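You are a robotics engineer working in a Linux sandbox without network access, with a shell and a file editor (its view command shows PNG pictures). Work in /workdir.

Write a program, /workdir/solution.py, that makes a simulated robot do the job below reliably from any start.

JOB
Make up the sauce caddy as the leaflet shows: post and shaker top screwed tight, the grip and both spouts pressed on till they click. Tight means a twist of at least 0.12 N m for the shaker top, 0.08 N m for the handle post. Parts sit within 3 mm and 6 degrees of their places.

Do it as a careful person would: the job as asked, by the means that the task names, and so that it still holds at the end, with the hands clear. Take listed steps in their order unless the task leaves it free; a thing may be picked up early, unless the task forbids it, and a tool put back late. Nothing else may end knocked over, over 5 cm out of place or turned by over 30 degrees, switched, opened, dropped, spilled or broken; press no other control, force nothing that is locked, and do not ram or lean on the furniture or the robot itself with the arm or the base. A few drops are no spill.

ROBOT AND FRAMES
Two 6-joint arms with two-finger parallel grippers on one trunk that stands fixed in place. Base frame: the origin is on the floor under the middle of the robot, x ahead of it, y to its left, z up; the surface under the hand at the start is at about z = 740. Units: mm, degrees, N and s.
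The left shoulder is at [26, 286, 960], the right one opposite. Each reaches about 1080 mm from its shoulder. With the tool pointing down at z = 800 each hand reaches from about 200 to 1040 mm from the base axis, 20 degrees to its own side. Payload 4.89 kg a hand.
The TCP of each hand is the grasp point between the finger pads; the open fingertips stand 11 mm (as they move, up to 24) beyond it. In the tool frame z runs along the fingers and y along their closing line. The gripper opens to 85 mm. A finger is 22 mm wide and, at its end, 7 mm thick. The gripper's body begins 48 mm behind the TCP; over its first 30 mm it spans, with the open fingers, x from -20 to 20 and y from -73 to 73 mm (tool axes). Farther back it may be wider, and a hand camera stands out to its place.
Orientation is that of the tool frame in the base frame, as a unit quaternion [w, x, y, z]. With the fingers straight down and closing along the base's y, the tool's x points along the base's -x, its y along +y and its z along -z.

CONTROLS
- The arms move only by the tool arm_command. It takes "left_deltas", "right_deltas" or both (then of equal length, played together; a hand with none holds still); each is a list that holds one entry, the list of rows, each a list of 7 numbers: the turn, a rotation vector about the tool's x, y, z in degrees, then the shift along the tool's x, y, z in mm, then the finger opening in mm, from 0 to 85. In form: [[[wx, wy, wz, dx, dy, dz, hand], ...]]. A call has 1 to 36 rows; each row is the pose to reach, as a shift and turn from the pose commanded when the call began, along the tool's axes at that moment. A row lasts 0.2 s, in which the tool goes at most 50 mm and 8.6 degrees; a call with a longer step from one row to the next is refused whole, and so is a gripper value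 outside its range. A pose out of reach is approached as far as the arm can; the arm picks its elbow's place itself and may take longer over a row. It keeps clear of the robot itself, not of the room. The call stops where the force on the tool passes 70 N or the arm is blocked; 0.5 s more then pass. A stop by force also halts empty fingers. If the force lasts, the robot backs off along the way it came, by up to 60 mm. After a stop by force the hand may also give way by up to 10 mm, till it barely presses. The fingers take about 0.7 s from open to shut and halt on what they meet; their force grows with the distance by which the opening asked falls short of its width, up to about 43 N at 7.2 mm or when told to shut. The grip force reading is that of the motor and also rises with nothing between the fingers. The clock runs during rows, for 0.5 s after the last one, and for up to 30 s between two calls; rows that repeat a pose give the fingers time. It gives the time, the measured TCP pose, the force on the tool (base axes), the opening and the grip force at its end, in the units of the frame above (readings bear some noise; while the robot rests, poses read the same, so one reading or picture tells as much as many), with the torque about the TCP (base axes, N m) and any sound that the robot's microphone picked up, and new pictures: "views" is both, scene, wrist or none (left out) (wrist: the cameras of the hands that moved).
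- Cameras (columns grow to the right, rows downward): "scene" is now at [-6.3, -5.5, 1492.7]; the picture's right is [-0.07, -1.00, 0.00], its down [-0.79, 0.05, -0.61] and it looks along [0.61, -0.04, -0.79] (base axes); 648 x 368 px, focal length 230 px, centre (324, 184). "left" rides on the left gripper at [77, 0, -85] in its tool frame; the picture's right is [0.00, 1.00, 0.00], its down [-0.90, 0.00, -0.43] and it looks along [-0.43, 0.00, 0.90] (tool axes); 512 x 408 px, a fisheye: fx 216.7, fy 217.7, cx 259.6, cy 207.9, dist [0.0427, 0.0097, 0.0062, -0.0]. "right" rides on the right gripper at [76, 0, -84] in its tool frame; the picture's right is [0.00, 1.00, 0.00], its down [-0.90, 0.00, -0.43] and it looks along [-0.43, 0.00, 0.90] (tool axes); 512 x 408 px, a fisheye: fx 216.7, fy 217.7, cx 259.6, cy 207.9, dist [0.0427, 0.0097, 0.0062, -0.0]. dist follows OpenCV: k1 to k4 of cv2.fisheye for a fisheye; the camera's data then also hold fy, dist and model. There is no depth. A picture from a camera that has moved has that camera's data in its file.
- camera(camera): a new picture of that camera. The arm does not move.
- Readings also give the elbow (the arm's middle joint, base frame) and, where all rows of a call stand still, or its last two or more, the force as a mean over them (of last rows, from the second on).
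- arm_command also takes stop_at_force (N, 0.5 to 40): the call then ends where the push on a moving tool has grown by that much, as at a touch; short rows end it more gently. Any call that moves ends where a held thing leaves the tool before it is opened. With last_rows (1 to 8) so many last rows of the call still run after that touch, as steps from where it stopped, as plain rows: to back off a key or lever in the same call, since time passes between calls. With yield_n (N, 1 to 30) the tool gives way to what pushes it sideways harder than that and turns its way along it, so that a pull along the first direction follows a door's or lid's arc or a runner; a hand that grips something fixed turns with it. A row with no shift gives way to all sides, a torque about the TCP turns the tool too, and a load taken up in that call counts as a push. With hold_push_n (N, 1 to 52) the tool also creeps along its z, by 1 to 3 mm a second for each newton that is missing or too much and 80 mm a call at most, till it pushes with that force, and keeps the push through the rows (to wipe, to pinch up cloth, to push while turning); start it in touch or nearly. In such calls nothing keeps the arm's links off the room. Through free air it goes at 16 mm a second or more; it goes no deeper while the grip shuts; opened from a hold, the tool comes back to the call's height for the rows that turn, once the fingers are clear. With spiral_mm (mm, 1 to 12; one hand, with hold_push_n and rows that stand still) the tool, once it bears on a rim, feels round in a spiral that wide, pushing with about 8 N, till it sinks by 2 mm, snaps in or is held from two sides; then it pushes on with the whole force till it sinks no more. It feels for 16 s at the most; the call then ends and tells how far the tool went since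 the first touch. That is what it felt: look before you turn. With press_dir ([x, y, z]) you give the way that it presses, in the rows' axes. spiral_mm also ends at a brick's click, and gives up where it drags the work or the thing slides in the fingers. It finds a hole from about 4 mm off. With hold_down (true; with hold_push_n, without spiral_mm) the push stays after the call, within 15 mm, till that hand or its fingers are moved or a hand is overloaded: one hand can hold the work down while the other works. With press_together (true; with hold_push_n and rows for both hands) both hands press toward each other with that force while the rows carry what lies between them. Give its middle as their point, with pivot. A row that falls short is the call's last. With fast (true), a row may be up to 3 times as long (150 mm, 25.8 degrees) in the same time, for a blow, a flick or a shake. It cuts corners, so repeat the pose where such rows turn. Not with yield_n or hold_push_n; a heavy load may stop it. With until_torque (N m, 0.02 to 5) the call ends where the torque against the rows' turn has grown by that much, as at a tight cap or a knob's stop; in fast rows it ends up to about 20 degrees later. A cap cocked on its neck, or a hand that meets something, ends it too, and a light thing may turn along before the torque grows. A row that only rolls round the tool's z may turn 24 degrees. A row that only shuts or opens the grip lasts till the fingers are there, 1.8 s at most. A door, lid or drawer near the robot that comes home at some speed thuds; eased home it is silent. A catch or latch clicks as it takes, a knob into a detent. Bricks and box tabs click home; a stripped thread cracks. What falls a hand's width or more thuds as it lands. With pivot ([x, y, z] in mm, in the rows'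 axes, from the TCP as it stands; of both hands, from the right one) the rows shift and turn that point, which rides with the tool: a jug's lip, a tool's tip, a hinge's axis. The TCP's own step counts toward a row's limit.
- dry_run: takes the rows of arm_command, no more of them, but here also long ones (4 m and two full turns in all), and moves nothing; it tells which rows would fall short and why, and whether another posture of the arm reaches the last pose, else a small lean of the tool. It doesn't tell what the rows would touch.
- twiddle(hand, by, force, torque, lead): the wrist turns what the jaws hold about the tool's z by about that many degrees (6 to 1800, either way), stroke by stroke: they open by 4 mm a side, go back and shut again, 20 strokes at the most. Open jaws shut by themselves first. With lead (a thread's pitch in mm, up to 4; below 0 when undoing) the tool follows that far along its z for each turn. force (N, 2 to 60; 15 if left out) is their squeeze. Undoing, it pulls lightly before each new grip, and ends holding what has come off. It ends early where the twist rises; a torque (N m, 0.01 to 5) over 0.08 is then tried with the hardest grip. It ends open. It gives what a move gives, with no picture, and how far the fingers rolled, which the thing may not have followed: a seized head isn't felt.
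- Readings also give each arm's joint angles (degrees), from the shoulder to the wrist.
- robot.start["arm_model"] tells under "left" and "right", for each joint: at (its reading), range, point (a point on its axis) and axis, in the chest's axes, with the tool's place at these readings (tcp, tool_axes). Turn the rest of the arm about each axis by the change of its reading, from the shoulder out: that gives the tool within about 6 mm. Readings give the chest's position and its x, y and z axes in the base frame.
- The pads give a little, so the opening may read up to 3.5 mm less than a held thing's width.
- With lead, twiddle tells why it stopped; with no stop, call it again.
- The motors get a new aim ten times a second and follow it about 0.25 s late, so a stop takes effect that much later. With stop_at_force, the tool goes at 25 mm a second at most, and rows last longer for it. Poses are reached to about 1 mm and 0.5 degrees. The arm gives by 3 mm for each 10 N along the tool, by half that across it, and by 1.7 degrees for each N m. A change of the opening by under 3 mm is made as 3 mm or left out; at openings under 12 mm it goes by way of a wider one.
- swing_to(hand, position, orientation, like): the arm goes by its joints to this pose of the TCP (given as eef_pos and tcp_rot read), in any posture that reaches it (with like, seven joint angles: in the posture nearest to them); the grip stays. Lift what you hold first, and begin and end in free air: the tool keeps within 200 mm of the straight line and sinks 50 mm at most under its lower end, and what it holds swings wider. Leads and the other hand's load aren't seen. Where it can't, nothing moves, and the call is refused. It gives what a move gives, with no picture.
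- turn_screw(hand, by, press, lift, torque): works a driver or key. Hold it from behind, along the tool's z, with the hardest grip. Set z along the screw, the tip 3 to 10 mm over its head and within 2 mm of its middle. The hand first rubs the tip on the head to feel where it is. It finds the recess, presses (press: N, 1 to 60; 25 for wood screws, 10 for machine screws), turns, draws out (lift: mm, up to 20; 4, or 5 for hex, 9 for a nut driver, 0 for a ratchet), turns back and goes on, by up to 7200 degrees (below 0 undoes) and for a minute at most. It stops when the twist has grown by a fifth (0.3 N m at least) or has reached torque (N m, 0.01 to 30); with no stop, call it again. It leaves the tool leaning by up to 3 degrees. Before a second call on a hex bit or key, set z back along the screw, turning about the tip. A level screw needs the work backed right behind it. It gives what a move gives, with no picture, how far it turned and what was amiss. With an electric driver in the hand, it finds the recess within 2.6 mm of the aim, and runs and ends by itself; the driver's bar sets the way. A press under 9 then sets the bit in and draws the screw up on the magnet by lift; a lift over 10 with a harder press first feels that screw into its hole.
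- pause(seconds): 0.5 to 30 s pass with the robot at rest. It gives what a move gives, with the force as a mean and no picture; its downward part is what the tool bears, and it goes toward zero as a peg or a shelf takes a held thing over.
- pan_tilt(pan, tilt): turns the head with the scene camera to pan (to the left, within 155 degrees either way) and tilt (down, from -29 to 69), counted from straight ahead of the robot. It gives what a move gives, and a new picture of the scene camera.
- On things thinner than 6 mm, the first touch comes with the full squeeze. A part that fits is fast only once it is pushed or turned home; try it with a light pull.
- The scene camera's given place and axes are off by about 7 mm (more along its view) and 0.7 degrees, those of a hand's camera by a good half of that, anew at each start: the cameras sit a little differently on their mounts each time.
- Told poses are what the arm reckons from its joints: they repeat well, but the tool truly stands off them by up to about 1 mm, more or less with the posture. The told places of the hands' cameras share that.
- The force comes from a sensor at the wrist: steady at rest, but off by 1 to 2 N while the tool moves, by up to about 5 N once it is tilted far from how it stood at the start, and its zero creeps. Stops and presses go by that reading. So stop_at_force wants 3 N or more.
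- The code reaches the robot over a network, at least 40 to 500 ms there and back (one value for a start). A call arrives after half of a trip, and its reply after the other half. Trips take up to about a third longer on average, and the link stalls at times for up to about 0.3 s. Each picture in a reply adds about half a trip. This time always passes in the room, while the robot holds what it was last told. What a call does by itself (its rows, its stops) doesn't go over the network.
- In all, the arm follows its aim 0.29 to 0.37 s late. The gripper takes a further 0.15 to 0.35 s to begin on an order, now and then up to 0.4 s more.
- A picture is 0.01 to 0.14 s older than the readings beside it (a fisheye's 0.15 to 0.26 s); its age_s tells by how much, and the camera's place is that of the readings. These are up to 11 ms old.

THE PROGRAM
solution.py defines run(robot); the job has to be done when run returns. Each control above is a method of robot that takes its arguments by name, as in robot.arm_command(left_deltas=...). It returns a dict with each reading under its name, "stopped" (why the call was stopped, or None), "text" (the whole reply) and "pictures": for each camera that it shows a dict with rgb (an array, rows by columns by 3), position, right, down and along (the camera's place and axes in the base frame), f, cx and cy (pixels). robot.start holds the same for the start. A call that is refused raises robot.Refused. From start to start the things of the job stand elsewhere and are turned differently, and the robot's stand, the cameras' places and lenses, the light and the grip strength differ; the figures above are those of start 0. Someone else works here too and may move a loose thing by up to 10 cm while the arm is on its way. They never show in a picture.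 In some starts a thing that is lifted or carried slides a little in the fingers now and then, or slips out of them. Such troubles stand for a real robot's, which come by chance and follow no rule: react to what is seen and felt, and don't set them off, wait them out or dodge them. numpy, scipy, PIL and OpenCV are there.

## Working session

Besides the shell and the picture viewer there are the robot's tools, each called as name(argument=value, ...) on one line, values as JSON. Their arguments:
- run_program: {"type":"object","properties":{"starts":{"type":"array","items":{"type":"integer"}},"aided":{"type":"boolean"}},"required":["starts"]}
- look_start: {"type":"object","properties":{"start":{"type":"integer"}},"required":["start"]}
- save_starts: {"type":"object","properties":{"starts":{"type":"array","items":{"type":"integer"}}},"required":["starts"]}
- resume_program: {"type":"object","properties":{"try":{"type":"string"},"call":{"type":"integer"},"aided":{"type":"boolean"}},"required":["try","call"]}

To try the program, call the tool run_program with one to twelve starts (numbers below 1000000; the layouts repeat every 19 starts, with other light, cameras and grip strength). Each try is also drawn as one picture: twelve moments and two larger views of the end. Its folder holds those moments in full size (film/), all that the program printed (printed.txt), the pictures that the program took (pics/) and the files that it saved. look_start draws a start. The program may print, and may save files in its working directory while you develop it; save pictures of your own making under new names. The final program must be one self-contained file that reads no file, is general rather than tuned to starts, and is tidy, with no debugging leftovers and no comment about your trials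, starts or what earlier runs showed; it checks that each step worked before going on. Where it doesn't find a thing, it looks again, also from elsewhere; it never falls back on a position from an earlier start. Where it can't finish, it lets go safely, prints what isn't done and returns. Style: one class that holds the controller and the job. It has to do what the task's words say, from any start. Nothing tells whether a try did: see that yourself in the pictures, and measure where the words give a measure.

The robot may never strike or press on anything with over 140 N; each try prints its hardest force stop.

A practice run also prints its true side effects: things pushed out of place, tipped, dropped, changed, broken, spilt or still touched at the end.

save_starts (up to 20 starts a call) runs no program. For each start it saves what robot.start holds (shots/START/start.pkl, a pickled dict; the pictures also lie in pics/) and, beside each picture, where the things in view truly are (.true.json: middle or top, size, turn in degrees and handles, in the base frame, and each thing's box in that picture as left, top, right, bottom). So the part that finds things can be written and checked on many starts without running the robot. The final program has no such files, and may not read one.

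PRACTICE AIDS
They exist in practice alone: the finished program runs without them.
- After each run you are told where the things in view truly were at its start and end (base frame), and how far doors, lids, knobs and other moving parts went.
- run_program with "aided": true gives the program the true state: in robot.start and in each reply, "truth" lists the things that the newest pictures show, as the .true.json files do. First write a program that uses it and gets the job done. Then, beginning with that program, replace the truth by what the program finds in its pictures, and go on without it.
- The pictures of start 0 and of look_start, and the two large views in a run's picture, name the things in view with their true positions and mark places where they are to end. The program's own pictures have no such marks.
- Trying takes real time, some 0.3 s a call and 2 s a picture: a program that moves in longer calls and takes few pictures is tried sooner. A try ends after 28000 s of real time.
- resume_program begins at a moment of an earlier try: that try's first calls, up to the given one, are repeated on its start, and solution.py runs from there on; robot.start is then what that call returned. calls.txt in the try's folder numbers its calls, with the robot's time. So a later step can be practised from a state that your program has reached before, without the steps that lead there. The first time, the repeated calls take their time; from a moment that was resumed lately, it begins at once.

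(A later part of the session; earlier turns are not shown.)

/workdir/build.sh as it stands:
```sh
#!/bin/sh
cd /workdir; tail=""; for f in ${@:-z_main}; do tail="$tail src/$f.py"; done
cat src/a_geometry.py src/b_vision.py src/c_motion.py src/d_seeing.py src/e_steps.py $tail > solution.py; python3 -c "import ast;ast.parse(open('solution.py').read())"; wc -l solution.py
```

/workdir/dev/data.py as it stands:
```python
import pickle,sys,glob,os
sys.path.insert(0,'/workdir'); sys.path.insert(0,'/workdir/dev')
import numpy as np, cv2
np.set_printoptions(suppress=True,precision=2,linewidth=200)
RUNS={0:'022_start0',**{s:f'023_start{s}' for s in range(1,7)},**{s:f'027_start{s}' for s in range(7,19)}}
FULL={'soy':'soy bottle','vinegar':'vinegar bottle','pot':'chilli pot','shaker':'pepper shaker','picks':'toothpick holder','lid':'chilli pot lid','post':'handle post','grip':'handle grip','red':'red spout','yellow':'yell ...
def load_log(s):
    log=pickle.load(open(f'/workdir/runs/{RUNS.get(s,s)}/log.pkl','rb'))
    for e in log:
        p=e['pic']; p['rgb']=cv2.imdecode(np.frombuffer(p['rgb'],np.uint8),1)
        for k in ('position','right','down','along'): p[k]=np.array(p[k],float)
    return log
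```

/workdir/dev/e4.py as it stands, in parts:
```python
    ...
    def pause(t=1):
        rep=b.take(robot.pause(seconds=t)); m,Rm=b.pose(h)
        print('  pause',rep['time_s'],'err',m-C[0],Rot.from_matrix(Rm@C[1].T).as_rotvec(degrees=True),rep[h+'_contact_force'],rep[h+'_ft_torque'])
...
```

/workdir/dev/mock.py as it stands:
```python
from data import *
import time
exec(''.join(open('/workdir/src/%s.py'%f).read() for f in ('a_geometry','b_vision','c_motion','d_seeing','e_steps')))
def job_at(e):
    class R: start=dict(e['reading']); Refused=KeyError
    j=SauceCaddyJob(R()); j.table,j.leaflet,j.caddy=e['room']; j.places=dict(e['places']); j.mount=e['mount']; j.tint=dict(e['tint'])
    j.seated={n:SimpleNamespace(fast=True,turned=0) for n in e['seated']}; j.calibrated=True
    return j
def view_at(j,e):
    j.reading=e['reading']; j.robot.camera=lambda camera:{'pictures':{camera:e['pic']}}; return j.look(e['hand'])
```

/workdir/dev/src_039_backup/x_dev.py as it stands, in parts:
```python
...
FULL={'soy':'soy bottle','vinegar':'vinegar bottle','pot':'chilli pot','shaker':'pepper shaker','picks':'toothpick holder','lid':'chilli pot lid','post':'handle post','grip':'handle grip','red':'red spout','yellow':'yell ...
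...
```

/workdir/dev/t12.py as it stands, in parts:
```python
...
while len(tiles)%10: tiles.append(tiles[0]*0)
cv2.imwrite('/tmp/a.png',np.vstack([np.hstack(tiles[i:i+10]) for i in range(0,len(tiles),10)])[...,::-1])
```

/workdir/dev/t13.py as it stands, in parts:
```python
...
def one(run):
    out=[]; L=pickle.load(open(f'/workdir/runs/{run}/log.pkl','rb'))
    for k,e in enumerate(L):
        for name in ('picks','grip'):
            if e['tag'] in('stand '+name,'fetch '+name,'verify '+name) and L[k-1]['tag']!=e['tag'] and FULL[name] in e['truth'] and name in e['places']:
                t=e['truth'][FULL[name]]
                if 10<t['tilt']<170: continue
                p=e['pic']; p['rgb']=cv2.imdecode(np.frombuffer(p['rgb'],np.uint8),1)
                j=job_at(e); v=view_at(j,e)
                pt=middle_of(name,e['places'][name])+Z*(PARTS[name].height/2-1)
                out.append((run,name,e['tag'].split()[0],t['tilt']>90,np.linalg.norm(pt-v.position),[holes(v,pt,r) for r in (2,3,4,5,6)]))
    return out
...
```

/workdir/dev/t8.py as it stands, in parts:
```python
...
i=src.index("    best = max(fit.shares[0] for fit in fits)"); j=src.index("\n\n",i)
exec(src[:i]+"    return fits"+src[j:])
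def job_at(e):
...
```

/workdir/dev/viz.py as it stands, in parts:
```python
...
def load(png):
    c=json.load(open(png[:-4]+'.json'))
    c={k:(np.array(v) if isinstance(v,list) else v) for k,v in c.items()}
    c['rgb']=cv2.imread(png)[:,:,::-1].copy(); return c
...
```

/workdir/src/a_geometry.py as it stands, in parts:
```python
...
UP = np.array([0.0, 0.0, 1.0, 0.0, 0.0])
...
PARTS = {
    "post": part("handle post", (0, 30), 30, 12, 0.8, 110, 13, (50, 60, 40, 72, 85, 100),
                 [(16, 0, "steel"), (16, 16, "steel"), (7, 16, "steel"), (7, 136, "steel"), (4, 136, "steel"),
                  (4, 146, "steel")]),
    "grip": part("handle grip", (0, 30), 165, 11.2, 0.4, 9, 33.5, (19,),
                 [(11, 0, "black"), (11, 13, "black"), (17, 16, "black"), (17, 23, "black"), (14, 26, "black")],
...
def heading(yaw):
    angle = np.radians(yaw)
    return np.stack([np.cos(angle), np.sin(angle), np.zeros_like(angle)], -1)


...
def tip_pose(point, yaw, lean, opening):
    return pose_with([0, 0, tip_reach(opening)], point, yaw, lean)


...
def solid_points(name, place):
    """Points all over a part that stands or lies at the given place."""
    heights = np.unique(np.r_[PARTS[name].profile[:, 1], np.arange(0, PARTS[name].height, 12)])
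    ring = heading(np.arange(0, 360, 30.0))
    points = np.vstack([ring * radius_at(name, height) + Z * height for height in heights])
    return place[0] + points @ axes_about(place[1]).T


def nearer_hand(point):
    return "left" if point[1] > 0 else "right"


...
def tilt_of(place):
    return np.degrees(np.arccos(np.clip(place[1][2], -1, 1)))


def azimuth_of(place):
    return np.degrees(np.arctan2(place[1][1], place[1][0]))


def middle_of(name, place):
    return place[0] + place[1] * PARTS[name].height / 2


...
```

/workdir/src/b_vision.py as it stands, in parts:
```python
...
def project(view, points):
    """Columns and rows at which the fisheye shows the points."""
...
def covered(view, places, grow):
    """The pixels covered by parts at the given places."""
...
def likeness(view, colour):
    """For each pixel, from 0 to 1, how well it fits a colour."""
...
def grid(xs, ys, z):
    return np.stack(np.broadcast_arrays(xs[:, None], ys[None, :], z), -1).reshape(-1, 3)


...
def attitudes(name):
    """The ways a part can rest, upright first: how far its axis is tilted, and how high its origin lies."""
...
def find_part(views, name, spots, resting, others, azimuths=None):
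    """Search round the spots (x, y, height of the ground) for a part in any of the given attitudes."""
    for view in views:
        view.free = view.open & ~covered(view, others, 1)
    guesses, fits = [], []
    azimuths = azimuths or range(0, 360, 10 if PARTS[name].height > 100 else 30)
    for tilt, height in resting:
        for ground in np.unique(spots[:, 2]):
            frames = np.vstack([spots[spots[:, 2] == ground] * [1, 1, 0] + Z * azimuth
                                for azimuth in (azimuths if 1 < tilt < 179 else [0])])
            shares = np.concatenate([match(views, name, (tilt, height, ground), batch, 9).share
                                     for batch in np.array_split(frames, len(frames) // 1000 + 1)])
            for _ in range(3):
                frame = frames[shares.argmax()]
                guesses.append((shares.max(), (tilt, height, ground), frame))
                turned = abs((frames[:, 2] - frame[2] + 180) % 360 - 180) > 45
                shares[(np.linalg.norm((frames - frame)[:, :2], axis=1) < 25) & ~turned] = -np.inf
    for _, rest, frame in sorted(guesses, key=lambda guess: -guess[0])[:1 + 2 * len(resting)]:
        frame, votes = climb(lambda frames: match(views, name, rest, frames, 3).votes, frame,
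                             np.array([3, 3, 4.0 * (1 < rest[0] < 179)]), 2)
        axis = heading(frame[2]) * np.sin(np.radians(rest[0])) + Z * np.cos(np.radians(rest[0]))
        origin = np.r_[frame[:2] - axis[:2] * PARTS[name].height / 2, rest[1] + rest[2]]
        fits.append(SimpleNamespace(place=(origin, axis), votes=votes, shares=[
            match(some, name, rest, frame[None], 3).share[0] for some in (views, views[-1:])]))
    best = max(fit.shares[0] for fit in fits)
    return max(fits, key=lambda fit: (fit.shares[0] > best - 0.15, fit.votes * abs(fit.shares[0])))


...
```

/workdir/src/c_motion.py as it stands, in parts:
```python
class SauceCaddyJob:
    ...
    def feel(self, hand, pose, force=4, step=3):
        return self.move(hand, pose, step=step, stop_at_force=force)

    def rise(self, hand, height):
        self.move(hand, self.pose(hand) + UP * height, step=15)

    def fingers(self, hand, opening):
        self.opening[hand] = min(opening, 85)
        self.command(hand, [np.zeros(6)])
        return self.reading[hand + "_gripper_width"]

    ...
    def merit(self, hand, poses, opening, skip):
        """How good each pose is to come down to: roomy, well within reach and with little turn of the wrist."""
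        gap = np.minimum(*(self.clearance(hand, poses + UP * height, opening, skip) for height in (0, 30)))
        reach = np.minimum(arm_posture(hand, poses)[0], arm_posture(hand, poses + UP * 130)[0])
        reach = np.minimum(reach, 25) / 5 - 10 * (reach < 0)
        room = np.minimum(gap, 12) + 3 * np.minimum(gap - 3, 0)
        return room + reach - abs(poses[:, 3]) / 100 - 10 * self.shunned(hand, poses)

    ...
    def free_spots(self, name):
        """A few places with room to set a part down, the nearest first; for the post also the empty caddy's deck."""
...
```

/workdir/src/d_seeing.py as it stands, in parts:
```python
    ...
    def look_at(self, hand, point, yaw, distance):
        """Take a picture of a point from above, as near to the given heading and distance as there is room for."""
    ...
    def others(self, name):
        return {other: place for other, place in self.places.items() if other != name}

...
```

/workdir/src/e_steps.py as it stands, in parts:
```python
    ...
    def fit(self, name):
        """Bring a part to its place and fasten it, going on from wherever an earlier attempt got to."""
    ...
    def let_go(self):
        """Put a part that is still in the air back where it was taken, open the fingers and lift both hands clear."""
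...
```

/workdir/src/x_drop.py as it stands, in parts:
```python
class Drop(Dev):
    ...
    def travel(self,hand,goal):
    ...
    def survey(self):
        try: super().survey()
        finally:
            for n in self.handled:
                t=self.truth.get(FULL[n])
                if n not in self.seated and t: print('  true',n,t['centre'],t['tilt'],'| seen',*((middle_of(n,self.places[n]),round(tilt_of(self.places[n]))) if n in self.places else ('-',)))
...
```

```bash
cd /workdir/dev; grep -n "find grip\|== stand\|pick=array" ../runs/042_start72/trace.txt | sed 's/np.float64//g; s/array//g; s/namespace//' | cut -c1-140 | tail -32; cat > t14.py <<'E'
from mock import *
run,name=sys.argv[1:3]
tiles=[]
L=load_log(run)
for e in L:
    if e['tag']=='stand '+name and name in e['places']:
        j=job_at(e); v=view_at(j,e); t=e['truth'][FULL[name]]; p=np.array(t['centre'])
        c=project(v,p[None])[0]; s=40*v.focal[0]/np.linalg.norm(p-v.position)
        M=np.float32([[s/100,0,c[0]-s],[0,s/100,c[1]-s]])
        im=np.clip(cv2.warpAffine(e['pic']['rgb'],M,(200,200),flags=cv2.WARP_INVERSE_MAP|cv2.INTER_CUBIC)*1.5,0,255).astype(np.uint8)
        for q in (project(v,solid_points(name,e['places'][name]))-(c-s))*100/s: cv2.circle(im,tuple(map(int,q)),1,(255,255,0),-1)
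        cv2.putText(im,'%d / %.0f'%(t['tilt'],tilt_of(e['places'][name])),(2,12),0,0.45,(255,255,0)); tiles.append(im)
while len(tiles)%6: tiles.append(tiles[0]*0)
cv2.imwrite('/tmp/a.png',np.vstack([np.hstack(tiles[i:i+6]) for i in range(0,len(tiles),6)])[...,::-1])
E
python3 t14.py 042_start72 grip
```

```text
105:    (merit=(30.97084795467205), hand='left', pick=([607.3, 214.4, 768.6,  44. ,  35. ]), put=([622.9, 222. , 767.1,  20. , -55. ]), widt
106:    find grip 2 25 [616.8 224.2 757. ] tilt 90 0.86 0.87 err [0.8 0.2 2. ] 70
108:    (merit=(32.60660400390625), hand='left', pick=([603.7, 217.4, 767.2,   0. ,  25. ]), put=([619.1, 230.3, 766.4,  60. , -65. ]), widt
109:== stand grip call 306 t 537.9 pic 53
110:    find grip 1 25 [605.6 212.9 753. ] tilt 180 0.90 0.90 err [ 4.6 -0.1  0. ] 0
111:    (merit=(32.9), hand='left', pick=([621.8, 222.2, 765.7,  30. , -45. ]), put=([609.8, 230.5, 775.7, -80. ,  45. ]), width=(34.0), spo
112:    find grip 2 25 [603.3 212.9 753. ] tilt 180 0.86 0.86 err [ 2.3 -0.1  0. ] 0
126:    find grip 12 46 [610. 222. 757.] tilt 90 0.60 0.00 err [-1.  4.  0.] 90
128:    (merit=(25.342152074497193), hand='left', pick=([620.2, 215.6, 769.9, 148. ,  25. ]), put=([604.1, 222.4, 765. ,  20. , -65. ]), wid
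129:== stand grip call 366 t 629.5 pic 67
130:    find grip 1 25 [611.5 220.5 757. ] tilt 90 0.57 0.57 err [0.5 2.5 0. ] 90
131:    (merit=(26.594531259199343), hand='left', pick=([621.2, 213.5, 769.9, 144. ,  25. ]), put=([604.1, 222.4, 765. ,  20. , -65. ]), wid
132:    find grip 2 25 [610. 222. 757.] tilt 90 0.76 0.83 err [-1.  4.  0.] 90
147:    find grip 12 25 [612.2 211.5 757. ] tilt 90 0.62 0.00 err [-0.8  1.5  3. ] 68
149:    (merit=(33.3), hand='left', pick=([617.9, 209.4, 771.2, -20. ,   0. ]), put=([ 598. , -202. ,  771.2,    0. ,    0. ]), width=(34.0)
150:== stand grip call 423 t 720.5 pic 81
151:    find grip 1 25 [612.2 213.  757. ] tilt 90 0.77 0.77 err [-0.8  3.   3. ] 68
152:    (merit=(12.711147854537915), hand='left', pick=([622.4, 206.6, 769.9, 148. ,  25. ]), put=([604.1, 222.4, 765. ,  20. , -65. ]), wid
153:    find grip 2 25 [612.2 213.8 757. ] tilt 90 0.70 0.63 err [-0.8  3.8  3. ] 68
168:    find grip 12 25 [611.5 210.8 757. ] tilt 90 0.57 0.40 err [-1.5  0.8  3. ] 67
170:    (merit=(33.269999999999996), hand='left', pick=([617. , 208.4, 771.2, -23. ,   0. ]), put=([ 598. , -202. ,  771.2,    0. ,    0. ])
171:== stand grip call 481 t 816.4 pic 95
172:    find grip 1 25 [611.5 213.8 757. ] tilt 90 0.78 0.78 err [-1.5  3.8  3. ] 67
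173:    (merit=(1.6238210895536653), hand='left', pick=([621.9, 207.8, 769.9, 150. ,  25. ]), put=([604.1, 222.4, 765. ,  20. , -65. ]), wid
174:    find grip 2 25 [613. 213. 757.] tilt 90 0.69 0.62 err [0. 3. 3.] 67
189:    find grip 12 25 [612.2 213.  757. ] tilt 90 0.55 0.00 err [-0.8  2.   3. ] 67
191:    (merit=(-14.055345768163807), hand='left', pick=([623.1, 207.9, 769.9, 155. ,  25. ]), put=([604.1, 222.4, 765. ,  20. , -65. ]), wi
197:    (merit=(32.95), hand='left', pick=([626.8, 206.2, 767. , -25. , -45. ]), put=([590.3, 227.9, 769. , -80. ,  45. ]), width=(34.0), sp
198:== stand grip call 561 t 955.9 pic 111
199:    find grip 1 25 [612.2 214.5 757. ] tilt 90 0.79 0.79 err [-0.8  3.5  3. ] 67
200:    (merit=(32.980000000000004), hand='left', pick=([627.1, 208.5, 767. , -22. , -45. ]), put=([590.3, 227.9, 769. , -80. ,  45. ]), wid
201:    find grip 2 25 [613. 213. 757.] tilt 90 0.78 0.77 err [0. 2. 3.] 67
```

View /tmp/a.png

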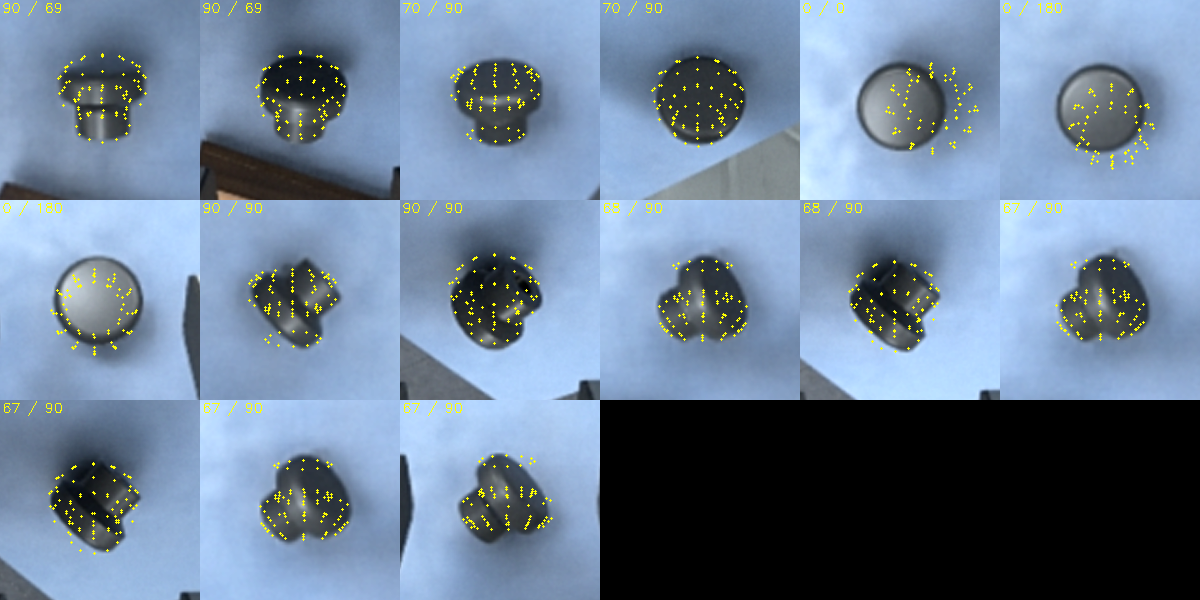

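```bash
cd /workdir/dev; cat > t15.py <<'E'
from mock import *
from multiprocessing import Pool
def one(run):
    out=[]; L=pickle.load(open(f'/workdir/runs/{run}/log.pkl','rb'))
    for k in range(1,len(L)-1):
        e,f=L[k],L[k+1]; name=e['tag'].split()[-1]
        if e['tag'].startswith('stand') and name!='post' and f['tag']==e['tag'] and f['call']-e['call']<8 and name in e['places'] and FULL[name] in f['truth']:
            t=f['truth'][FULL[name]]
            if np.linalg.norm(np.subtract(t['centre'],e['truth'][FULL[name]]['centre']))>2: continue
            for x in (e,f):
                if isinstance(x['pic']['rgb'],bytes): x['pic']['rgb']=cv2.imdecode(np.frombuffer(x['pic']['rgb'],np.uint8),1)
            j=job_at(e); vs=[view_at(j,x) for x in (e,f)]; old=e['places'][name]
            x,y,_=middle_of(name,old); tilt,h=min(attitudes(name),key=lambda a:abs(a[0]-tilt_of(old)))
            r=find_part(vs,name,grid(x+np.arange(-12,13,6),y+np.arange(-12,13,6),np.round(old[0][2]-h,1)),attitudes(name),j.others(name))
            out.append('%s %s true %d yaw %d | old %.0f az %.0f e %.1f | new %.0f az %.0f e %.1f s %.2f'%(run,name,t['tilt'],t['yaw'],tilt_of(old),azimuth_of(old),np.linalg.norm(middle_of(name,old)-t['centre']),tilt_of(r.place),azimuth_of(r.place),np.linalg.norm(middle_of(name,r.place)-t['centre']),r.shares[0]))
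    return out
runs=sorted(os.path.basename(p) for g in ('03[5-8]*','04*') for p in glob.glob('/workdir/runs/'+g) if os.path.exists(p+'/log.pkl'))
with Pool(2) as p: R=sum(p.map(one,runs,1),[])
print('\n'.join(r[1:].replace('_start','/') for r in R))
E
OMP_NUM_THREADS=1 python3 t15.py
```

```text
35/23 red true 90 yaw 138 | old 123 az -145 e 3.3 | new 90 az -134 e 1.3 s 0.83
35/26 top true 180 yaw 84 | old 180 az -180 e 0.6 | new 180 az 0 e 1.6 s 0.89
35/26 top true 180 yaw 63 | old 180 az -180 e 0.4 | new 180 az 0 e 1.3 s 0.75
35/26 top true 180 yaw -78 | old 180 az -180 e 1.1 | new 180 az 0 e 2.2 s 0.89
35/26 top true 180 yaw 117 | old 180 az -180 e 1.2 | new 180 az 0 e 1.2 s 0.94
35/26 top true 180 yaw -30 | old 180 az -180 e 0.6 | new 180 az 0 e 1.8 s 0.92
35/26 top true 180 yaw 144 | old 180 az -180 e 0.7 | new 180 az 0 e 1.1 s 0.67
35/26 top true 180 yaw 33 | old 180 az -180 e 1.1 | new 180 az 0 e 1.1 s 0.91
35/26 top true 180 yaw -150 | old 180 az -180 e 1.2 | new 180 az 0 e 0.2 s 0.80
35/26 top true 180 yaw 98 | old 180 az -180 e 1.9 | new 180 az 0 e 1.6 s 0.89
35/26 top true 180 yaw -81 | old 180 az -180 e 2.0 | new 180 az 0 e 2.0 s 0.92
35/26 top true 180 yaw 102 | old 180 az -180 e 2.4 | new 180 az 0 e 2.0 s 0.89
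35/26 top true 180 yaw -64 | old 180 az -180 e 1.2 | new 180 az 0 e 1.5 s 0.93
35/26 top true 180 yaw 96 | old 180 az -180 e 2.2 | new 180 az 0 e 1.8 s 0.77
35/26 top true 180 yaw -15 | old 180 az -180 e 2.5 | new 180 az 0 e 1.3 s 0.89
35/26 top true 180 yaw 162 | old 180 az -180 e 2.1 | new 180 az 0 e 1.3 s 0.77
35/26 top true 180 yaw 56 | old 180 az -180 e 2.1 | new 180 az 0 e 1.3 s 0.91
35/26 top true 180 yaw -108 | old 180 az -180 e 3.0 | new 180 az 0 e 1.7 s 0.77
35/26 top true 180 yaw 145 | old 180 az -180 e 2.1 | new 180 az 0 e 1.0 s 0.90
35/26 top true 180 yaw -14 | old 180 az -180 e 2.5 | new 180 az 0 e 2.0 s 0.89
35/26 top true 180 yaw 167 | old 180 az -180 e 2.8 | new 180 az 0 e 2.1 s 0.91
35/26 top true 180 yaw -11 | old 180 az -180 e 2.5 | new 180 az 0 e 1.8 s 0.76
35/26 top true 180 yaw -125 | old 180 az -180 e 2.5 | new 180 az 0 e 1.3 s 0.88
35/26 top true 180 yaw 73 | old 180 az -180 e 2.8 | new 180 az 0 e 1.5 s 0.89
35/26 top true 180 yaw -128 | old 180 az -180 e 1.8 | new 180 az 0 e 1.9 s 0.90
35/26 top true 180 yaw 42 | old 180 az -180 e 2.3 | new 180 az 0 e 0.9 s 0.88
35/26 top true 180 yaw -162 | old 180 az -180 e 0.6 | new 180 az 0 e 2.5 s 0.88
35/26 top true 180 yaw 11 | old 180 az -180 e 1.1 | new 180 az 0 e 1.1 s 0.92
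35/26 top true 180 yaw -171 | old 180 az -180 e 0.7 | new 180 az 0 e 0.4 s 0.91
35/29 grip true 0 yaw 162 | old 180 az 0 e 2.1 | new 180 az 0 e 4.0 s 0.70
35/29 grip true 68 yaw -129 | old 180 az 0 e 1.8 | new 180 az 0 e 1.3 s 0.81
35/29 grip true 69 yaw 94 | old 180 az 0 e 3.1 | new 69 az -13 e 0.3 s 0.82
35/29 grip true 90 yaw 170 | old 90 az -95 e 0.8 | new 180 az 0 e 4.6 s 0.83
35/29 soy true 90 yaw 8 | old 90 az -82 e 0.9 | new 90 az -83 e 0.8 s 0.51
35/34 soy true 90 yaw 178 | old 90 az -92 e 1.1 | new 90 az -92 e 0.7 s 0.55
36/27 vinegar true 90 yaw -61 | old 90 az -151 e 0.9 | new 90 az -151 e 0.8 s 0.88
36/27 shaker true 90 yaw -79 | old 90 az -168 e 0.7 | new 90 az -168 e 1.1 s 0.96
36/31 soy true 90 yaw -103 | old 90 az 167 e 0.2 | new 90 az 168 e 0.5 s 0.64
36/31 soy true 90 yaw -112 | old 90 az 158 e 1.3 | new 90 az 157 e 1.8 s 0.56
36/36 shaker true 90 yaw -72 | old 90 az -163 e 0.2 | new 90 az -161 e 0.9 s 0.77
41/58 red true 123 yaw 72 | old 123 az -73 e 1.1 | new 123 az -71 e 0.1 s 0.82
41/58 red true 123 yaw 72 | old 123 az -72 e 1.1 | new 123 az -72 e 1.1 s 0.80
41/58 red true 123 yaw 72 | old 123 az -74 e 0.8 | new 123 az -68 e 1.1 s 0.81
41/58 red true 123 yaw 72 | old 123 az -79 e 0.8 | new 123 az -71 e 0.1 s 0.81
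41/58 red true 123 yaw 72 | old 123 az -76 e 0.8 | new 123 az -64 e 1.7 s 0.78
41/58 yellow true 51 yaw 172 | old 123 az 173 e 13.8 | new 123 az -55 e 11.4 s 0.73
41/58 yellow true 0 yaw 161 | old 123 az 162 e 6.5 | new 0 az 0 e 0.7 s 0.86
41/58 yellow true 90 yaw 30 | old 90 az -60 e 1.0 | new 90 az -60 e 0.6 s 0.88
41/62 shaker true 90 yaw -109 | old 90 az 161 e 0.9 | new 90 az 160 e 1.2 s 0.82
41/64 grip true 70 yaw -126 | old 69 az -26 e 1.9 | new 180 az 0 e 4.0 s 0.74
41/64 grip true 70 yaw -128 | old 69 az -33 e 2.1 | new 180 az 0 e 2.0 s 0.77
41/64 grip true 70 yaw -128 | old 69 az -33 e 1.9 | new 69 az -33 e 1.0 s 0.80
41/64 grip true 70 yaw -128 | old 69 az -25 e 1.9 | new 180 az 0 e 2.4 s 0.74
41/64 grip true 70 yaw -128 | old 69 az -27 e 1.8 | new 69 az -38 e 0.8 s 0.79
41/65 picks true 0 yaw 146 | old 180 az 0 e 1.2 | new 0 az 0 e 0.8 s 0.76
41/65 picks true 90 yaw -170 | old 90 az -80 e 0.8 | new 90 az -80 e 2.1 s 0.92
41/72 grip true 180 yaw -81 | old 180 az 0 e 1.6 | new 180 az 0 e 0.7 s 0.84
41/72 grip true 180 yaw -91 | old 180 az 0 e 2.0 | new 180 az 0 e 1.8 s 0.87
41/72 grip true 90 yaw 150 | old 90 az -122 e 1.7 | new 90 az -121 e 1.1 s 0.79
41/72 grip true 0 yaw 29 | old 180 az 0 e 3.3 | new 180 az 0 e 5.1 s 0.90
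41/72 grip true 90 yaw 150 | old 90 az 57 e 1.8 | new 69 az 61 e 2.6 s 0.80
41/72 grip true 0 yaw 48 | old 180 az 0 e 2.5 | new 180 az 0 e 5.0 s 0.84
41/72 grip true 90 yaw 131 | old 90 az 38 e 0.6 | new 69 az 39 e 3.7 s 0.75
41/72 grip true 0 yaw -35 | old 180 az 0 e 4.1 | new 180 az 0 e 5.6 s 0.85
41/72 grip true 90 yaw -50 | old 90 az 39 e 2.3 | new 69 az 41 e 3.3 s 0.75
41/72 pot true 90 yaw 108 | old 90 az -162 e 1.9 | new 90 az -162 e 1.0 s 0.84
42/58 red true 76 yaw -43 | old 123 az 100 e 12.4 | new 123 az -36 e 12.9 s 0.63
42/58 red true 76 yaw -43 | old 123 az 98 e 12.4 | new 90 az 90 e 13.5 s 0.69
42/58 red true 76 yaw -43 | old 123 az 103 e 12.4 | new 90 az 109 e 13.3 s 0.59
42/58 red true 76 yaw -43 | old 123 az 108 e 11.8 | new 90 az 156 e 10.5 s 0.72
42/58 red true 73 yaw -64 | old 123 az 92 e 12.9 | new 90 az -52 e 14.0 s 0.69
42/58 red true 71 yaw -59 | old 123 az 87 e 12.3 | new 90 az -127 e 7.4 s 0.67
42/58 red true 90 yaw -92 | old 123 az 57 e 8.4 | new 90 az -66 e 13.9 s 0.58
42/64 grip true 71 yaw -168 | old 69 az -75 e 0.5 | new 180 az 0 e 2.7 s 0.78
42/64 grip true 68 yaw -168 | old 69 az -85 e 1.1 | new 69 az -91 e 1.0 s 0.82
42/72 grip true 90 yaw 19 | old 69 az 108 e 2.4 | new 180 az 0 e 4.9 s 0.79
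42/72 grip true 70 yaw -69 | old 90 az -144 e 2.8 | new 180 az 0 e 3.5 s 0.84
42/72 grip true 0 yaw -119 | old 0 az 0 e 12.9 | new 180 az 0 e 3.2 s 0.86
42/72 grip true 0 yaw -119 | old 180 az -180 e 12.9 | new 180 az 0 e 2.3 s 0.86
42/72 grip true 90 yaw -170 | old 90 az -32 e 4.1 | new 180 az 0 e 5.7 s 0.72
42/72 grip true 68 yaw 152 | old 90 az -20 e 3.4 | new 69 az 100 e 1.7 s 0.81
42/72 grip true 67 yaw 150 | old 90 az -23 e 3.4 | new 69 az 93 e 1.9 s 0.81
42/72 grip true 67 yaw 150 | old 90 az -25 e 3.7 | new 180 az 0 e 3.2 s 0.75
```

```bash
cd /workdir/dev; cat > t16.py <<'E'
from data import *
from multiprocessing import Pool
src=''.join(open('/workdir/src/%s.py'%f).read() for f in ('a_geometry','b_vision','c_motion','d_seeing','e_steps'))
i=src.index("    best = max(fit.shares[0] for fit in fits)"); j=src.index("\n\n",i)
exec(src[:i]+"    return fits"+src[j:])
exec(open('mock.py').read().split("e_steps')))\n")[1])
def sil(vs,name,place):
    a=b=c=0
    for v in vs:
        m=covered(v,{name:place},0)&v.free; w=(np.linalg.norm(place[0]-v.position)/v.focal[0])**2
        like=np.max([likeness(v,k) for k in set(PARTS[name].colours)],0).astype(np.float32); bd=v.backdrop.astype(np.float32)
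        a+=m.sum()*w; b+=(like-bd)[m].sum()*w; c+=(1-2*bd)[m].sum()*w
    return a,b,c
def one(run):
    out=[]; L=pickle.load(open(f'/workdir/runs/{run}/log.pkl','rb'))
    for k in range(1,len(L)-1):
        e,f=L[k],L[k+1]; name=e['tag'].split()[-1]
        if e['tag'].startswith('stand') and name not in('post','top') and f['tag']==e['tag'] and f['call']-e['call']<8 and name in e['places'] and FULL[name] in f['truth']:
            t=f['truth'][FULL[name]]
            if np.linalg.norm(np.subtract(t['centre'],e['truth'][FULL[name]]['centre']))>2 or run=='042_start58': continue
            for x in (e,f):
                if isinstance(x['pic']['rgb'],bytes): x['pic']['rgb']=cv2.imdecode(np.frombuffer(x['pic']['rgb'],np.uint8),1)
            j=job_at(e); vs=[view_at(j,x) for x in (e,f)]; old=e['places'][name]
            x,y,_=middle_of(name,old); tilt,h=min(attitudes(name),key=lambda a:abs(a[0]-tilt_of(old)))
            fits=find_part(vs,name,grid(x+np.arange(-12,13,6),y+np.arange(-12,13,6),np.round(old[0][2]-h,1)),attitudes(name),j.others(name))
            out.append((run,name,t['tilt'],t['yaw'],[(tilt_of(r.place),azimuth_of(r.place),np.linalg.norm(middle_of(name,r.place)-t['centre']),r.votes,r.shares[0],*sil(vs,name,r.place)) for r in fits]))
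    return out
runs=sorted(os.path.basename(p) for g in ('03[5-8]*','04*') for p in glob.glob('/workdir/runs/'+g) if os.path.exists(p+'/log.pkl'))
with Pool(2) as p: R=sum(p.map(one,runs,1),[])
for run,name,tilt,yaw,fits in R:
    best=max(f[4] for f in fits)
    keys=[lambda f:(f[4]>best-.15,f[3]*abs(f[4])),lambda f:(f[4]>best-.15,f[5]*f[4]),lambda f:f[6],lambda f:f[7]]
    print(run[1:].replace('_start','/'),name,tilt,yaw,*['| %3.0f %4.0f e%.1f'%max(fits,key=k)[:3] for k in keys])
E
OMP_NUM_THREADS=1 python3 t16.py
```

```text
35/23 red 90 138.0 |  90 -134 e1.3 |  90 -134 e1.3 |  90 -134 e1.3 |  90 -134 e1.3
35/29 grip 0 162.0 | 180    0 e4.0 |   0    0 e0.6 |   0    0 e0.6 |   0    0 e0.6
35/29 grip 68 -129.0 | 180    0 e1.3 |  69  -91 e1.2 |  69  -91 e1.2 |  69  -91 e1.2
35/29 grip 69 94.0 |  69  -13 e0.3 |  69  -13 e0.3 |  69  -13 e0.3 |  69  -13 e0.3
35/29 grip 90 170.0 | 180    0 e4.6 |  69  -90 e2.2 |  69  -90 e2.2 |  69  -90 e2.2
35/29 soy 90 8.0 |  90  -83 e0.8 |  90  -83 e0.8 |  90  -83 e0.8 |  90  -83 e0.8
35/34 soy 90 178.0 |  90  -92 e0.7 |  90  -92 e0.7 |  90  -92 e0.7 |  90  -92 e0.7
36/27 vinegar 90 -61.0 |  90 -151 e0.8 |  90 -151 e0.8 |  90 -151 e0.8 |  90 -151 e0.8
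36/27 shaker 90 -79.0 |  90 -168 e1.1 |  90 -168 e1.1 |  90 -168 e1.1 |  90 -168 e1.1
36/31 soy 90 -103.0 |  90  168 e0.5 |  90  168 e0.5 |  90  168 e0.5 |  90  168 e0.5
36/31 soy 90 -112.0 |  90  157 e1.8 |  90  157 e1.8 |  90  157 e1.8 |  90  157 e1.8
36/36 shaker 90 -72.0 |  90 -161 e0.9 |  90 -161 e0.9 |  90 -161 e0.9 |  90 -161 e0.9
41/58 red 123 72.0 | 123  -71 e0.1 |  90  -79 e3.2 |  90  -79 e3.2 |  90  -79 e3.2
41/58 red 123 72.0 | 123  -72 e1.1 |  90  -69 e4.0 |  90  -69 e4.0 |  90  -69 e4.0
41/58 red 123 72.0 | 123  -68 e1.1 |  90  -72 e3.1 |  90  -72 e3.1 |  90  -72 e3.1
41/58 red 123 72.0 | 123  -71 e0.1 |  90  -70 e3.7 |  90  -70 e3.7 |  90  -70 e3.7
41/58 red 123 72.0 | 123  -64 e1.7 | 123  -64 e1.7 | 123  -81 e1.1 | 123  -81 e1.1
41/58 yellow 51 172.0 | 123  -55 e11.4 |  90  174 e9.3 |  90  174 e9.3 |  90  174 e9.3
41/58 yellow 0 161.0 |   0    0 e0.7 |   0    0 e0.7 |   0    0 e0.7 |   0    0 e0.7
41/58 yellow 90 30.0 |  90  -60 e0.6 |  90  -60 e0.6 |  90  -60 e0.6 |  90  -60 e0.6
41/62 shaker 90 -109.0 |  90  160 e1.2 |  90  160 e1.2 |  90  160 e1.2 |  90  160 e1.2
41/64 grip 70 -126.0 | 180    0 e4.0 |   0    0 e2.8 |   0    0 e2.8 |  69  121 e1.5
41/64 grip 70 -128.0 | 180    0 e2.0 |  69  -36 e0.9 |  69  -36 e0.9 |   0    0 e2.5
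41/64 grip 70 -128.0 |  69  -33 e1.0 |   0    0 e2.4 |   0    0 e2.4 |  69 -179 e5.3
41/64 grip 70 -128.0 | 180    0 e2.4 |  69  -34 e0.3 |  69  -34 e0.3 |  69  -34 e0.3
41/64 grip 70 -128.0 |  69  -38 e0.8 |   0    0 e3.3 |   0    0 e3.3 |   0    0 e3.3
41/65 picks 0 146.0 |   0    0 e0.8 |   0    0 e0.8 |   0    0 e0.8 |   0    0 e0.8
41/65 picks 90 -170.0 |  90  -80 e2.1 |  90  -80 e2.1 |  90  -80 e2.1 |  90  -80 e2.1
41/72 grip 180 -81.0 | 180    0 e0.7 |  69  -85 e1.9 |  69  -85 e1.9 |  69  -85 e1.9
41/72 grip 180 -91.0 | 180    0 e1.8 |  69  -83 e2.2 |  69  -83 e2.2 |  69  -83 e2.2
41/72 grip 90 150.0 |  90 -121 e1.1 |  90 -121 e1.1 |  90 -121 e1.1 |  90 -121 e1.1
41/72 grip 0 29.0 | 180    0 e5.1 |   0    0 e2.2 |   0    0 e2.2 |   0    0 e2.2
41/72 grip 90 150.0 |  69   61 e2.6 |  69   61 e2.6 |  69   61 e2.6 |  69   61 e2.6
41/72 grip 0 48.0 | 180    0 e5.0 |   0    0 e1.9 |   0    0 e1.9 |   0    0 e1.9
41/72 grip 90 131.0 |  69   39 e3.7 |  69   39 e3.7 |  69   39 e3.7 |  69   39 e3.7
41/72 grip 0 -35.0 | 180    0 e5.6 |   0    0 e1.9 |   0    0 e1.9 |   0    0 e1.9
41/72 grip 90 -50.0 |  69   41 e3.3 |  69   41 e3.3 |  69   41 e3.3 |  69   41 e3.3
41/72 pot 90 108.0 |  90 -162 e1.0 |  90 -162 e1.0 |  90 -162 e1.0 |  90 -162 e1.0
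42/64 grip 71 -168.0 | 180    0 e2.7 |   0    0 e2.5 |   0    0 e2.5 |   0    0 e2.5
42/64 grip 68 -168.0 |  69  -91 e1.0 |  69  -91 e1.0 |  69  -91 e1.0 |  69  -91 e1.0
42/72 grip 90 19.0 | 180    0 e4.9 |  69  109 e3.1 |  90  110 e1.0 |  90  110 e1.0
42/72 grip 70 -69.0 | 180    0 e3.5 |   0    0 e2.2 |  90 -146 e2.5 |  90 -146 e2.5
42/72 grip 0 -119.0 | 180    0 e3.2 |   0    0 e1.7 |   0    0 e1.7 |   0    0 e1.7
42/72 grip 0 -119.0 | 180    0 e2.3 |   0    0 e2.4 |   0    0 e2.4 |   0    0 e2.4
42/72 grip 90 -170.0 | 180    0 e5.7 |  69  -30 e5.2 |  90  -34 e4.1 |  90  -34 e4.1
42/72 grip 68 152.0 |  69  100 e1.7 |  69  100 e1.7 |  69  -30 e3.2 |  69  -30 e3.2
42/72 grip 67 150.0 |  69   93 e1.9 |  69   93 e1.9 |   0    0 e2.6 |   0    0 e2.6
42/72 grip 67 150.0 | 180    0 e3.2 |  69  -25 e2.3 |  69  -25 e2.3 |  69  -25 e2.3
```

```bash
cd /workdir; cat > src/x_insp.py <<'E'

class Insp(Dev):
    def run(self):
        self.survey(); rng=np.random.default_rng(int(abs(self.caddy[0])*7))
        near,far,right,left=self.table
        for n in ['grip']*8+['red']*3+['yellow']*2+['lid']*2+['top','picks','shaker']:
            try:
                c=np.array(self.truth[FULL[n]]['centre'])
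                if c[2]<735: continue
                hand=nearer_hand(c); self.tag='move'
                poses=tip_pose(np.r_[c[:2],max(c[2]-8,743)],np.arange(-120,121,15.),0,40)
                pose=poses[self.merit(hand,poses,60,(n,)).argmax()]
                self.fingers(hand,60); self.travel(hand,pose+UP*50); self.feel(hand,pose,force=6,step=5)
                w=self.fingers(hand,0); spots=self.free_spots(n); del self.places[n]; self.rise(hand,60)
                spots=[s for s in spots if min(s[0]-near,s[1]-right,left-s[1])>90] or spots
                lean=rng.choice([-55,-45,-35,35,45]); poses=tip_pose(spots[0]+Z*rng.uniform(35,70),np.arange(-150,151,15.),lean,w)
                self.travel(hand,poses[self.merit(hand,poses,w+10,()).argmax()])
                self.fingers(hand,85); self.robot.r.pause(seconds=3); self.rise(hand,80)
                self.look_at(hand,spots[0],0,260)
                t=self.truth[FULL[n]]; c=np.array(t['centre']); print('drop',n,c,t['tilt'])
                if c[2]<735: continue
                self.places[n]=(c-Z*PARTS[n].height/2,Z); hand=nearer_hand(c); self.fingers(hand,85)
                self.tag='insp '+n
                for yaw,side in ((-45,1),(-45,-1),(45,1),(45,-1)):
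                    self.look_at(hand,c+side*120*heading(yaw+90.),yaw,170)
                self.look_at(hand,c,0,190)
            except (RuntimeError,KeyError,self.robot.Refused) as x:
                print('x',n,x); self.let_go()
                c=np.array(self.truth[FULL[n]]['centre']); self.places[n]=(c-Z*PARTS[n].height/2,Z)
Dev=Insp
E
./build.sh x_dev x_insp
```

```text
1589 solution.py
```

run_program(starts=[73,74,75], aided=true)

```text
start 73: the program ran to its end; ended at 813 s after 560 calls; force stops 0; side effects: none; picture: runs/043_start73/film.png
truly, at the start (base frame, mm): wooden caddy middle [687.0, -75.0, 761.0], turned -90.0 degrees; soy bottle middle [665.0, -254.0, 794.0], turned -48.0 degrees; vinegar bottle middle [783.0, -292.0, 799.0], turned -4.0 degrees; chilli pot middle [512.0, 62.0, 766.0], turned 92.0 degrees; pepper shaker middle [698.0, 109.0, 776.0], turned -89.0 degrees; toothpick holder middle [590.0, 89.0, 776.0], turned 100.0 degrees; chilli pot lid middle [866.0, -302.0, 754.0], turned 73.0 degrees; handle post middle [687.0, -383.0, 751.0], turned 34.0 degrees; handle grip middle [595.0, -391.0, 753.0], turned -95.0 degrees; red spout middle [515.0, -194.0, 756.0], turned 166.0 degrees; yellow spout middle [526.0, -136.0, 756.0], turned -53.0 degrees; shaker top middle [548.0, 161.0, 749.0], turned -84.0 degrees; caddy leaflet middle [852.0, -29.0, 883.0], turned -88.0 degrees; clay lid middle [695.0, -513.0, 754.0], turned -90.0 degrees; tea strainer middle [695.0, -600.0, 765.0], turned -90.0 degrees; light switch rocker middle [936.0, 100.0, 1243.0], turned to 7.0 degrees (shut -7.0, open 7.0)
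truly, at the end (base frame, mm): wooden caddy middle [687.0, -74.0, 761.0], turned -90.0 degrees; soy bottle middle [665.0, -254.0, 794.0], turned -48.0 degrees; vinegar bottle middle [783.0, -292.0, 799.0], turned -4.0 degrees; chilli pot middle [512.0, 62.0, 766.0], turned 92.0 degrees; pepper shaker middle [662.0, 119.0, 758.0], turned -91.0 degrees; toothpick holder middle [588.0, 126.0, 756.0], turned 29.0 degrees; handle post middle [688.0, -383.0, 751.0], turned 34.0 degrees; handle grip middle [577.0, -295.0, 754.0], turned -47.0 degrees; red spout middle [577.0, -136.0, 756.0], turned 148.0 degrees; yellow spout middle [585.0, 216.0, 756.0], turned -124.0 degrees; shaker top middle [633.0, 163.0, 749.0], turned -57.0 degrees; caddy leaflet middle [852.0, -29.0, 883.0], turned -88.0 degrees; tea tray middle [510.0, -655.0, 747.0], turned 0.0 degrees; clay lid middle [695.0, -513.0, 754.0], turned -90.0 degrees; tea strainer middle [695.0, -600.0, 765.0], turned -90.0 degrees; clay cup middle [695.0, -686.0, 765.0], turned -90.0 degrees
truly, parts that move: light switch rocker turns from -7 (shut) to 7 (open) degrees: 7 at the start, 7 to 7 on the way, 7 at the end; door lever turns from 0 (shut) to 40 (open) degrees: -0 at the start, -0 to -0 on the way, -0 at the end
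drop grip [ 578. -270.  755.] 70
drop grip [ 599. -214.  755.] 68
drop grip [ 601. -257.  753.] 180
drop grip [ 570. -212.  753.] 180
drop grip [ 577. -230.  753.] 180
drop grip [ 645. -311.  755.] 69
drop grip [ 574. -298.  755.] 70
drop grip [ 577. -295.  754.] 68
drop red [ 597. -143.  756.] 0
drop red [ 607. -172.  751.] 123
drop red [ 577. -136.  756.] 0
drop yellow [549. -54. 756.] 0
drop yellow [585. 216. 756.] 0
drop lid [ 927. -237.  756.] 135
x lid no free way for the right hand
  in insp lid 449 right [ 782.1 -301.3  907.1    0.1   12.2] []
x lid no free way for the right hand
  in move 452 right [ 782.2 -300.9  976.7    0.1   12.2] []
drop top [633. 163. 749.] 0
drop picks [588. 126. 756.] 90
drop shaker [662. 119. 758.] 90
cpu 27 pecks {}

start 74: the program ran to its end; ended at 971 s after 585 calls; force stops 0; side effects: none; picture: runs/043_start74/film.png
truly, at the start (base frame, mm): wooden caddy middle [641.0, -78.0, 761.0], turned 3.0 degrees; soy bottle middle [533.0, 51.0, 794.0], turned -166.0 degrees; vinegar bottle middle [880.0, -124.0, 799.0], turned 163.0 degrees; chilli pot middle [576.0, 234.0, 766.0], turned -162.0 degrees; pepper shaker middle [684.0, 344.0, 776.0], turned -41.0 degrees; toothpick holder middle [567.0, 298.0, 776.0], turned 97.0 degrees; chilli pot lid middle [765.0, -230.0, 754.0], turned -108.0 degrees; handle post middle [489.0, -223.0, 746.0], turned -60.0 degrees; handle grip middle [656.0, 233.0, 753.0], turned -5.0 degrees; red spout middle [663.0, -223.0, 756.0], turned 73.0 degrees; yellow spout middle [500.0, 312.0, 756.0], turned 133.0 degrees; shaker top middle [576.0, 402.0, 749.0], turned -78.0 degrees; caddy leaflet middle [861.0, 157.0, 883.0], turned -90.0 degrees; clay lid middle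 [695.0, -363.0, 754.0], turned -90.0 degrees; tea tray middle [510.0, -505.0, 747.0], turned 0.0 degrees; tea strainer middle [695.0, -450.0, 765.0], turned -90.0 degrees
truly, at the end (base frame, mm): wooden caddy middle [641.0, -78.0, 761.0], turned 3.0 degrees; soy bottle middle [533.0, 51.0, 794.0], turned -166.0 degrees; vinegar bottle middle [880.0, -124.0, 799.0], turned 163.0 degrees; chilli pot middle [576.0, 234.0, 766.0], turned -162.0 degrees; pepper shaker middle [708.0, 203.0, 758.0], turned 45.0 degrees; toothpick holder middle [606.0, 328.0, 756.0], turned 91.0 degrees; chilli pot lid middle [820.0, -102.0, 754.0], turned 173.0 degrees; handle post middle [489.0, -223.0, 746.0], turned -60.0 degrees; handle grip middle [684.0, 307.0, 753.0], turned 82.0 degrees; red spout middle [642.0, 77.0, 751.0], turned 146.0 degrees; yellow spout middle [636.0, 159.0, 756.0], turned 127.0 degrees; shaker top middle [771.0, 230.0, 749.0], turned -86.0 degrees; caddy leaflet middle [861.0, 157.0, 883.0], turned -90.0 degrees; tea tray middle [510.0, -505.0, 747.0], turned 0.0 degrees; tea strainer middle [695.0, -450.0, 765.0], turned -90.0 degrees; clay cup middle [695.0, -536.0, 765.0], turned -90.0 degrees
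truly, parts that move: door lever turns from 0 (shut) to 40 (open) degrees: -0 at the start, -0 to -0 on the way, -0 at the end
drop grip [664. 218. 754.] 67
drop grip [618. 212. 753.] 180
drop grip [717. 237. 755.] 68
drop grip [614. 344. 753.] 180
drop grip [734. 181. 753.] 180
drop grip [705. 219. 754.] 67
drop grip [708. 226. 754.] 67
drop grip [684. 307. 753.] 180
drop red [611.  56. 756.] 0
drop red [617.  43. 756.] 0
drop red [642.  77. 751.] 123
drop yellow [671. 226. 756.] 0
drop yellow [636. 159. 756.] 0
drop lid [ 830. -141.  754.] 0
x lid no free way for the right hand
  in move 476 right [ 829.7 -140.6  827.9  -14.9    0.2] []
drop top [771. 230. 749.] 180
drop picks [606. 328. 756.] 90
drop shaker [708. 203. 758.] 90
cpu 27 pecks {}

start 75: the program ran to its end; ended at 975 s after 558 calls; force stops 0; side effects: none; picture: runs/043_start75/film.png
truly, at the start (base frame, mm): wooden caddy middle [716.0, -11.0, 761.0], turned -98.0 degrees; soy bottle middle [940.0, -321.0, 794.0], turned 145.0 degrees; vinegar bottle middle [705.0, -207.0, 799.0], turned -77.0 degrees; chilli pot middle [667.0, 206.0, 766.0], turned 18.0 degrees; pepper shaker middle [777.0, 149.0, 776.0], turned 80.0 degrees; toothpick holder middle [541.0, 184.0, 776.0], turned 29.0 degrees; chilli pot lid middle [651.0, -279.0, 754.0], turned 3.0 degrees; handle post middle [859.0, -200.0, 751.0], turned 168.0 degrees; handle grip middle [567.0, -186.0, 753.0], turned -72.0 degrees; red spout middle [598.0, -71.0, 756.0], turned 70.0 degrees; yellow spout middle [786.0, 205.0, 756.0], turned 58.0 degrees; shaker top middle [567.0, -8.0, 749.0], turned -58.0 degrees; caddy leaflet middle [915.0, 75.0, 883.0], turned -90.0 degrees; clay lid middle [745.0,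 -463.0, 754.0], turned -90.0 degrees; tea strainer middle [745.0, -550.0, 765.0], turned -90.0 degrees; light switch rocker middle [985.0, 150.0, 1243.0], turned to 7.0 degrees (shut -7.0, open 7.0)
truly, at the end (base frame, mm): 
truly, parts that move: light switch rocker turns from -7 (shut) to 7 (open) degrees: 7 at the start, 7 to 7 on the way, 7 at the end; door lever turns from 0 (shut) to 40 (open) degrees: -0 at the start, -0 to -0 on the way, -0 at the end
drop grip [ 756. -289.  754.] 67
drop grip [ 655. -196.  754.] 67
drop grip [ 669. -174.  754.] 68
drop grip [ 628. -154.  753.] 0
drop grip [ 666. -129.  753.] 180
drop grip [ 666. -129.  753.] 180
drop grip [ 666. -129.  753.] 180
drop grip [ 666. -129.  753.] 180
drop red [598. -71. 756.] 0
drop red [598. -71. 756.] 0
drop red [598. -71. 756.] 0
drop yellow [786. 205. 756.] 0
x yellow the left hand fell short
  in move 410 left [786.  204.9 812.4  59.8  -0.1] []
drop lid [ 651. -279.  754.] 0
x lid the right hand fell short
  in move 450 right [ 651.2 -278.5  814.4    0.    -0.1] []
drop top [567.  -8. 749.] 0
drop picks [541. 184. 776.] 0
drop shaker [777. 149. 776.] 0
cpu 26 pecks {}
```

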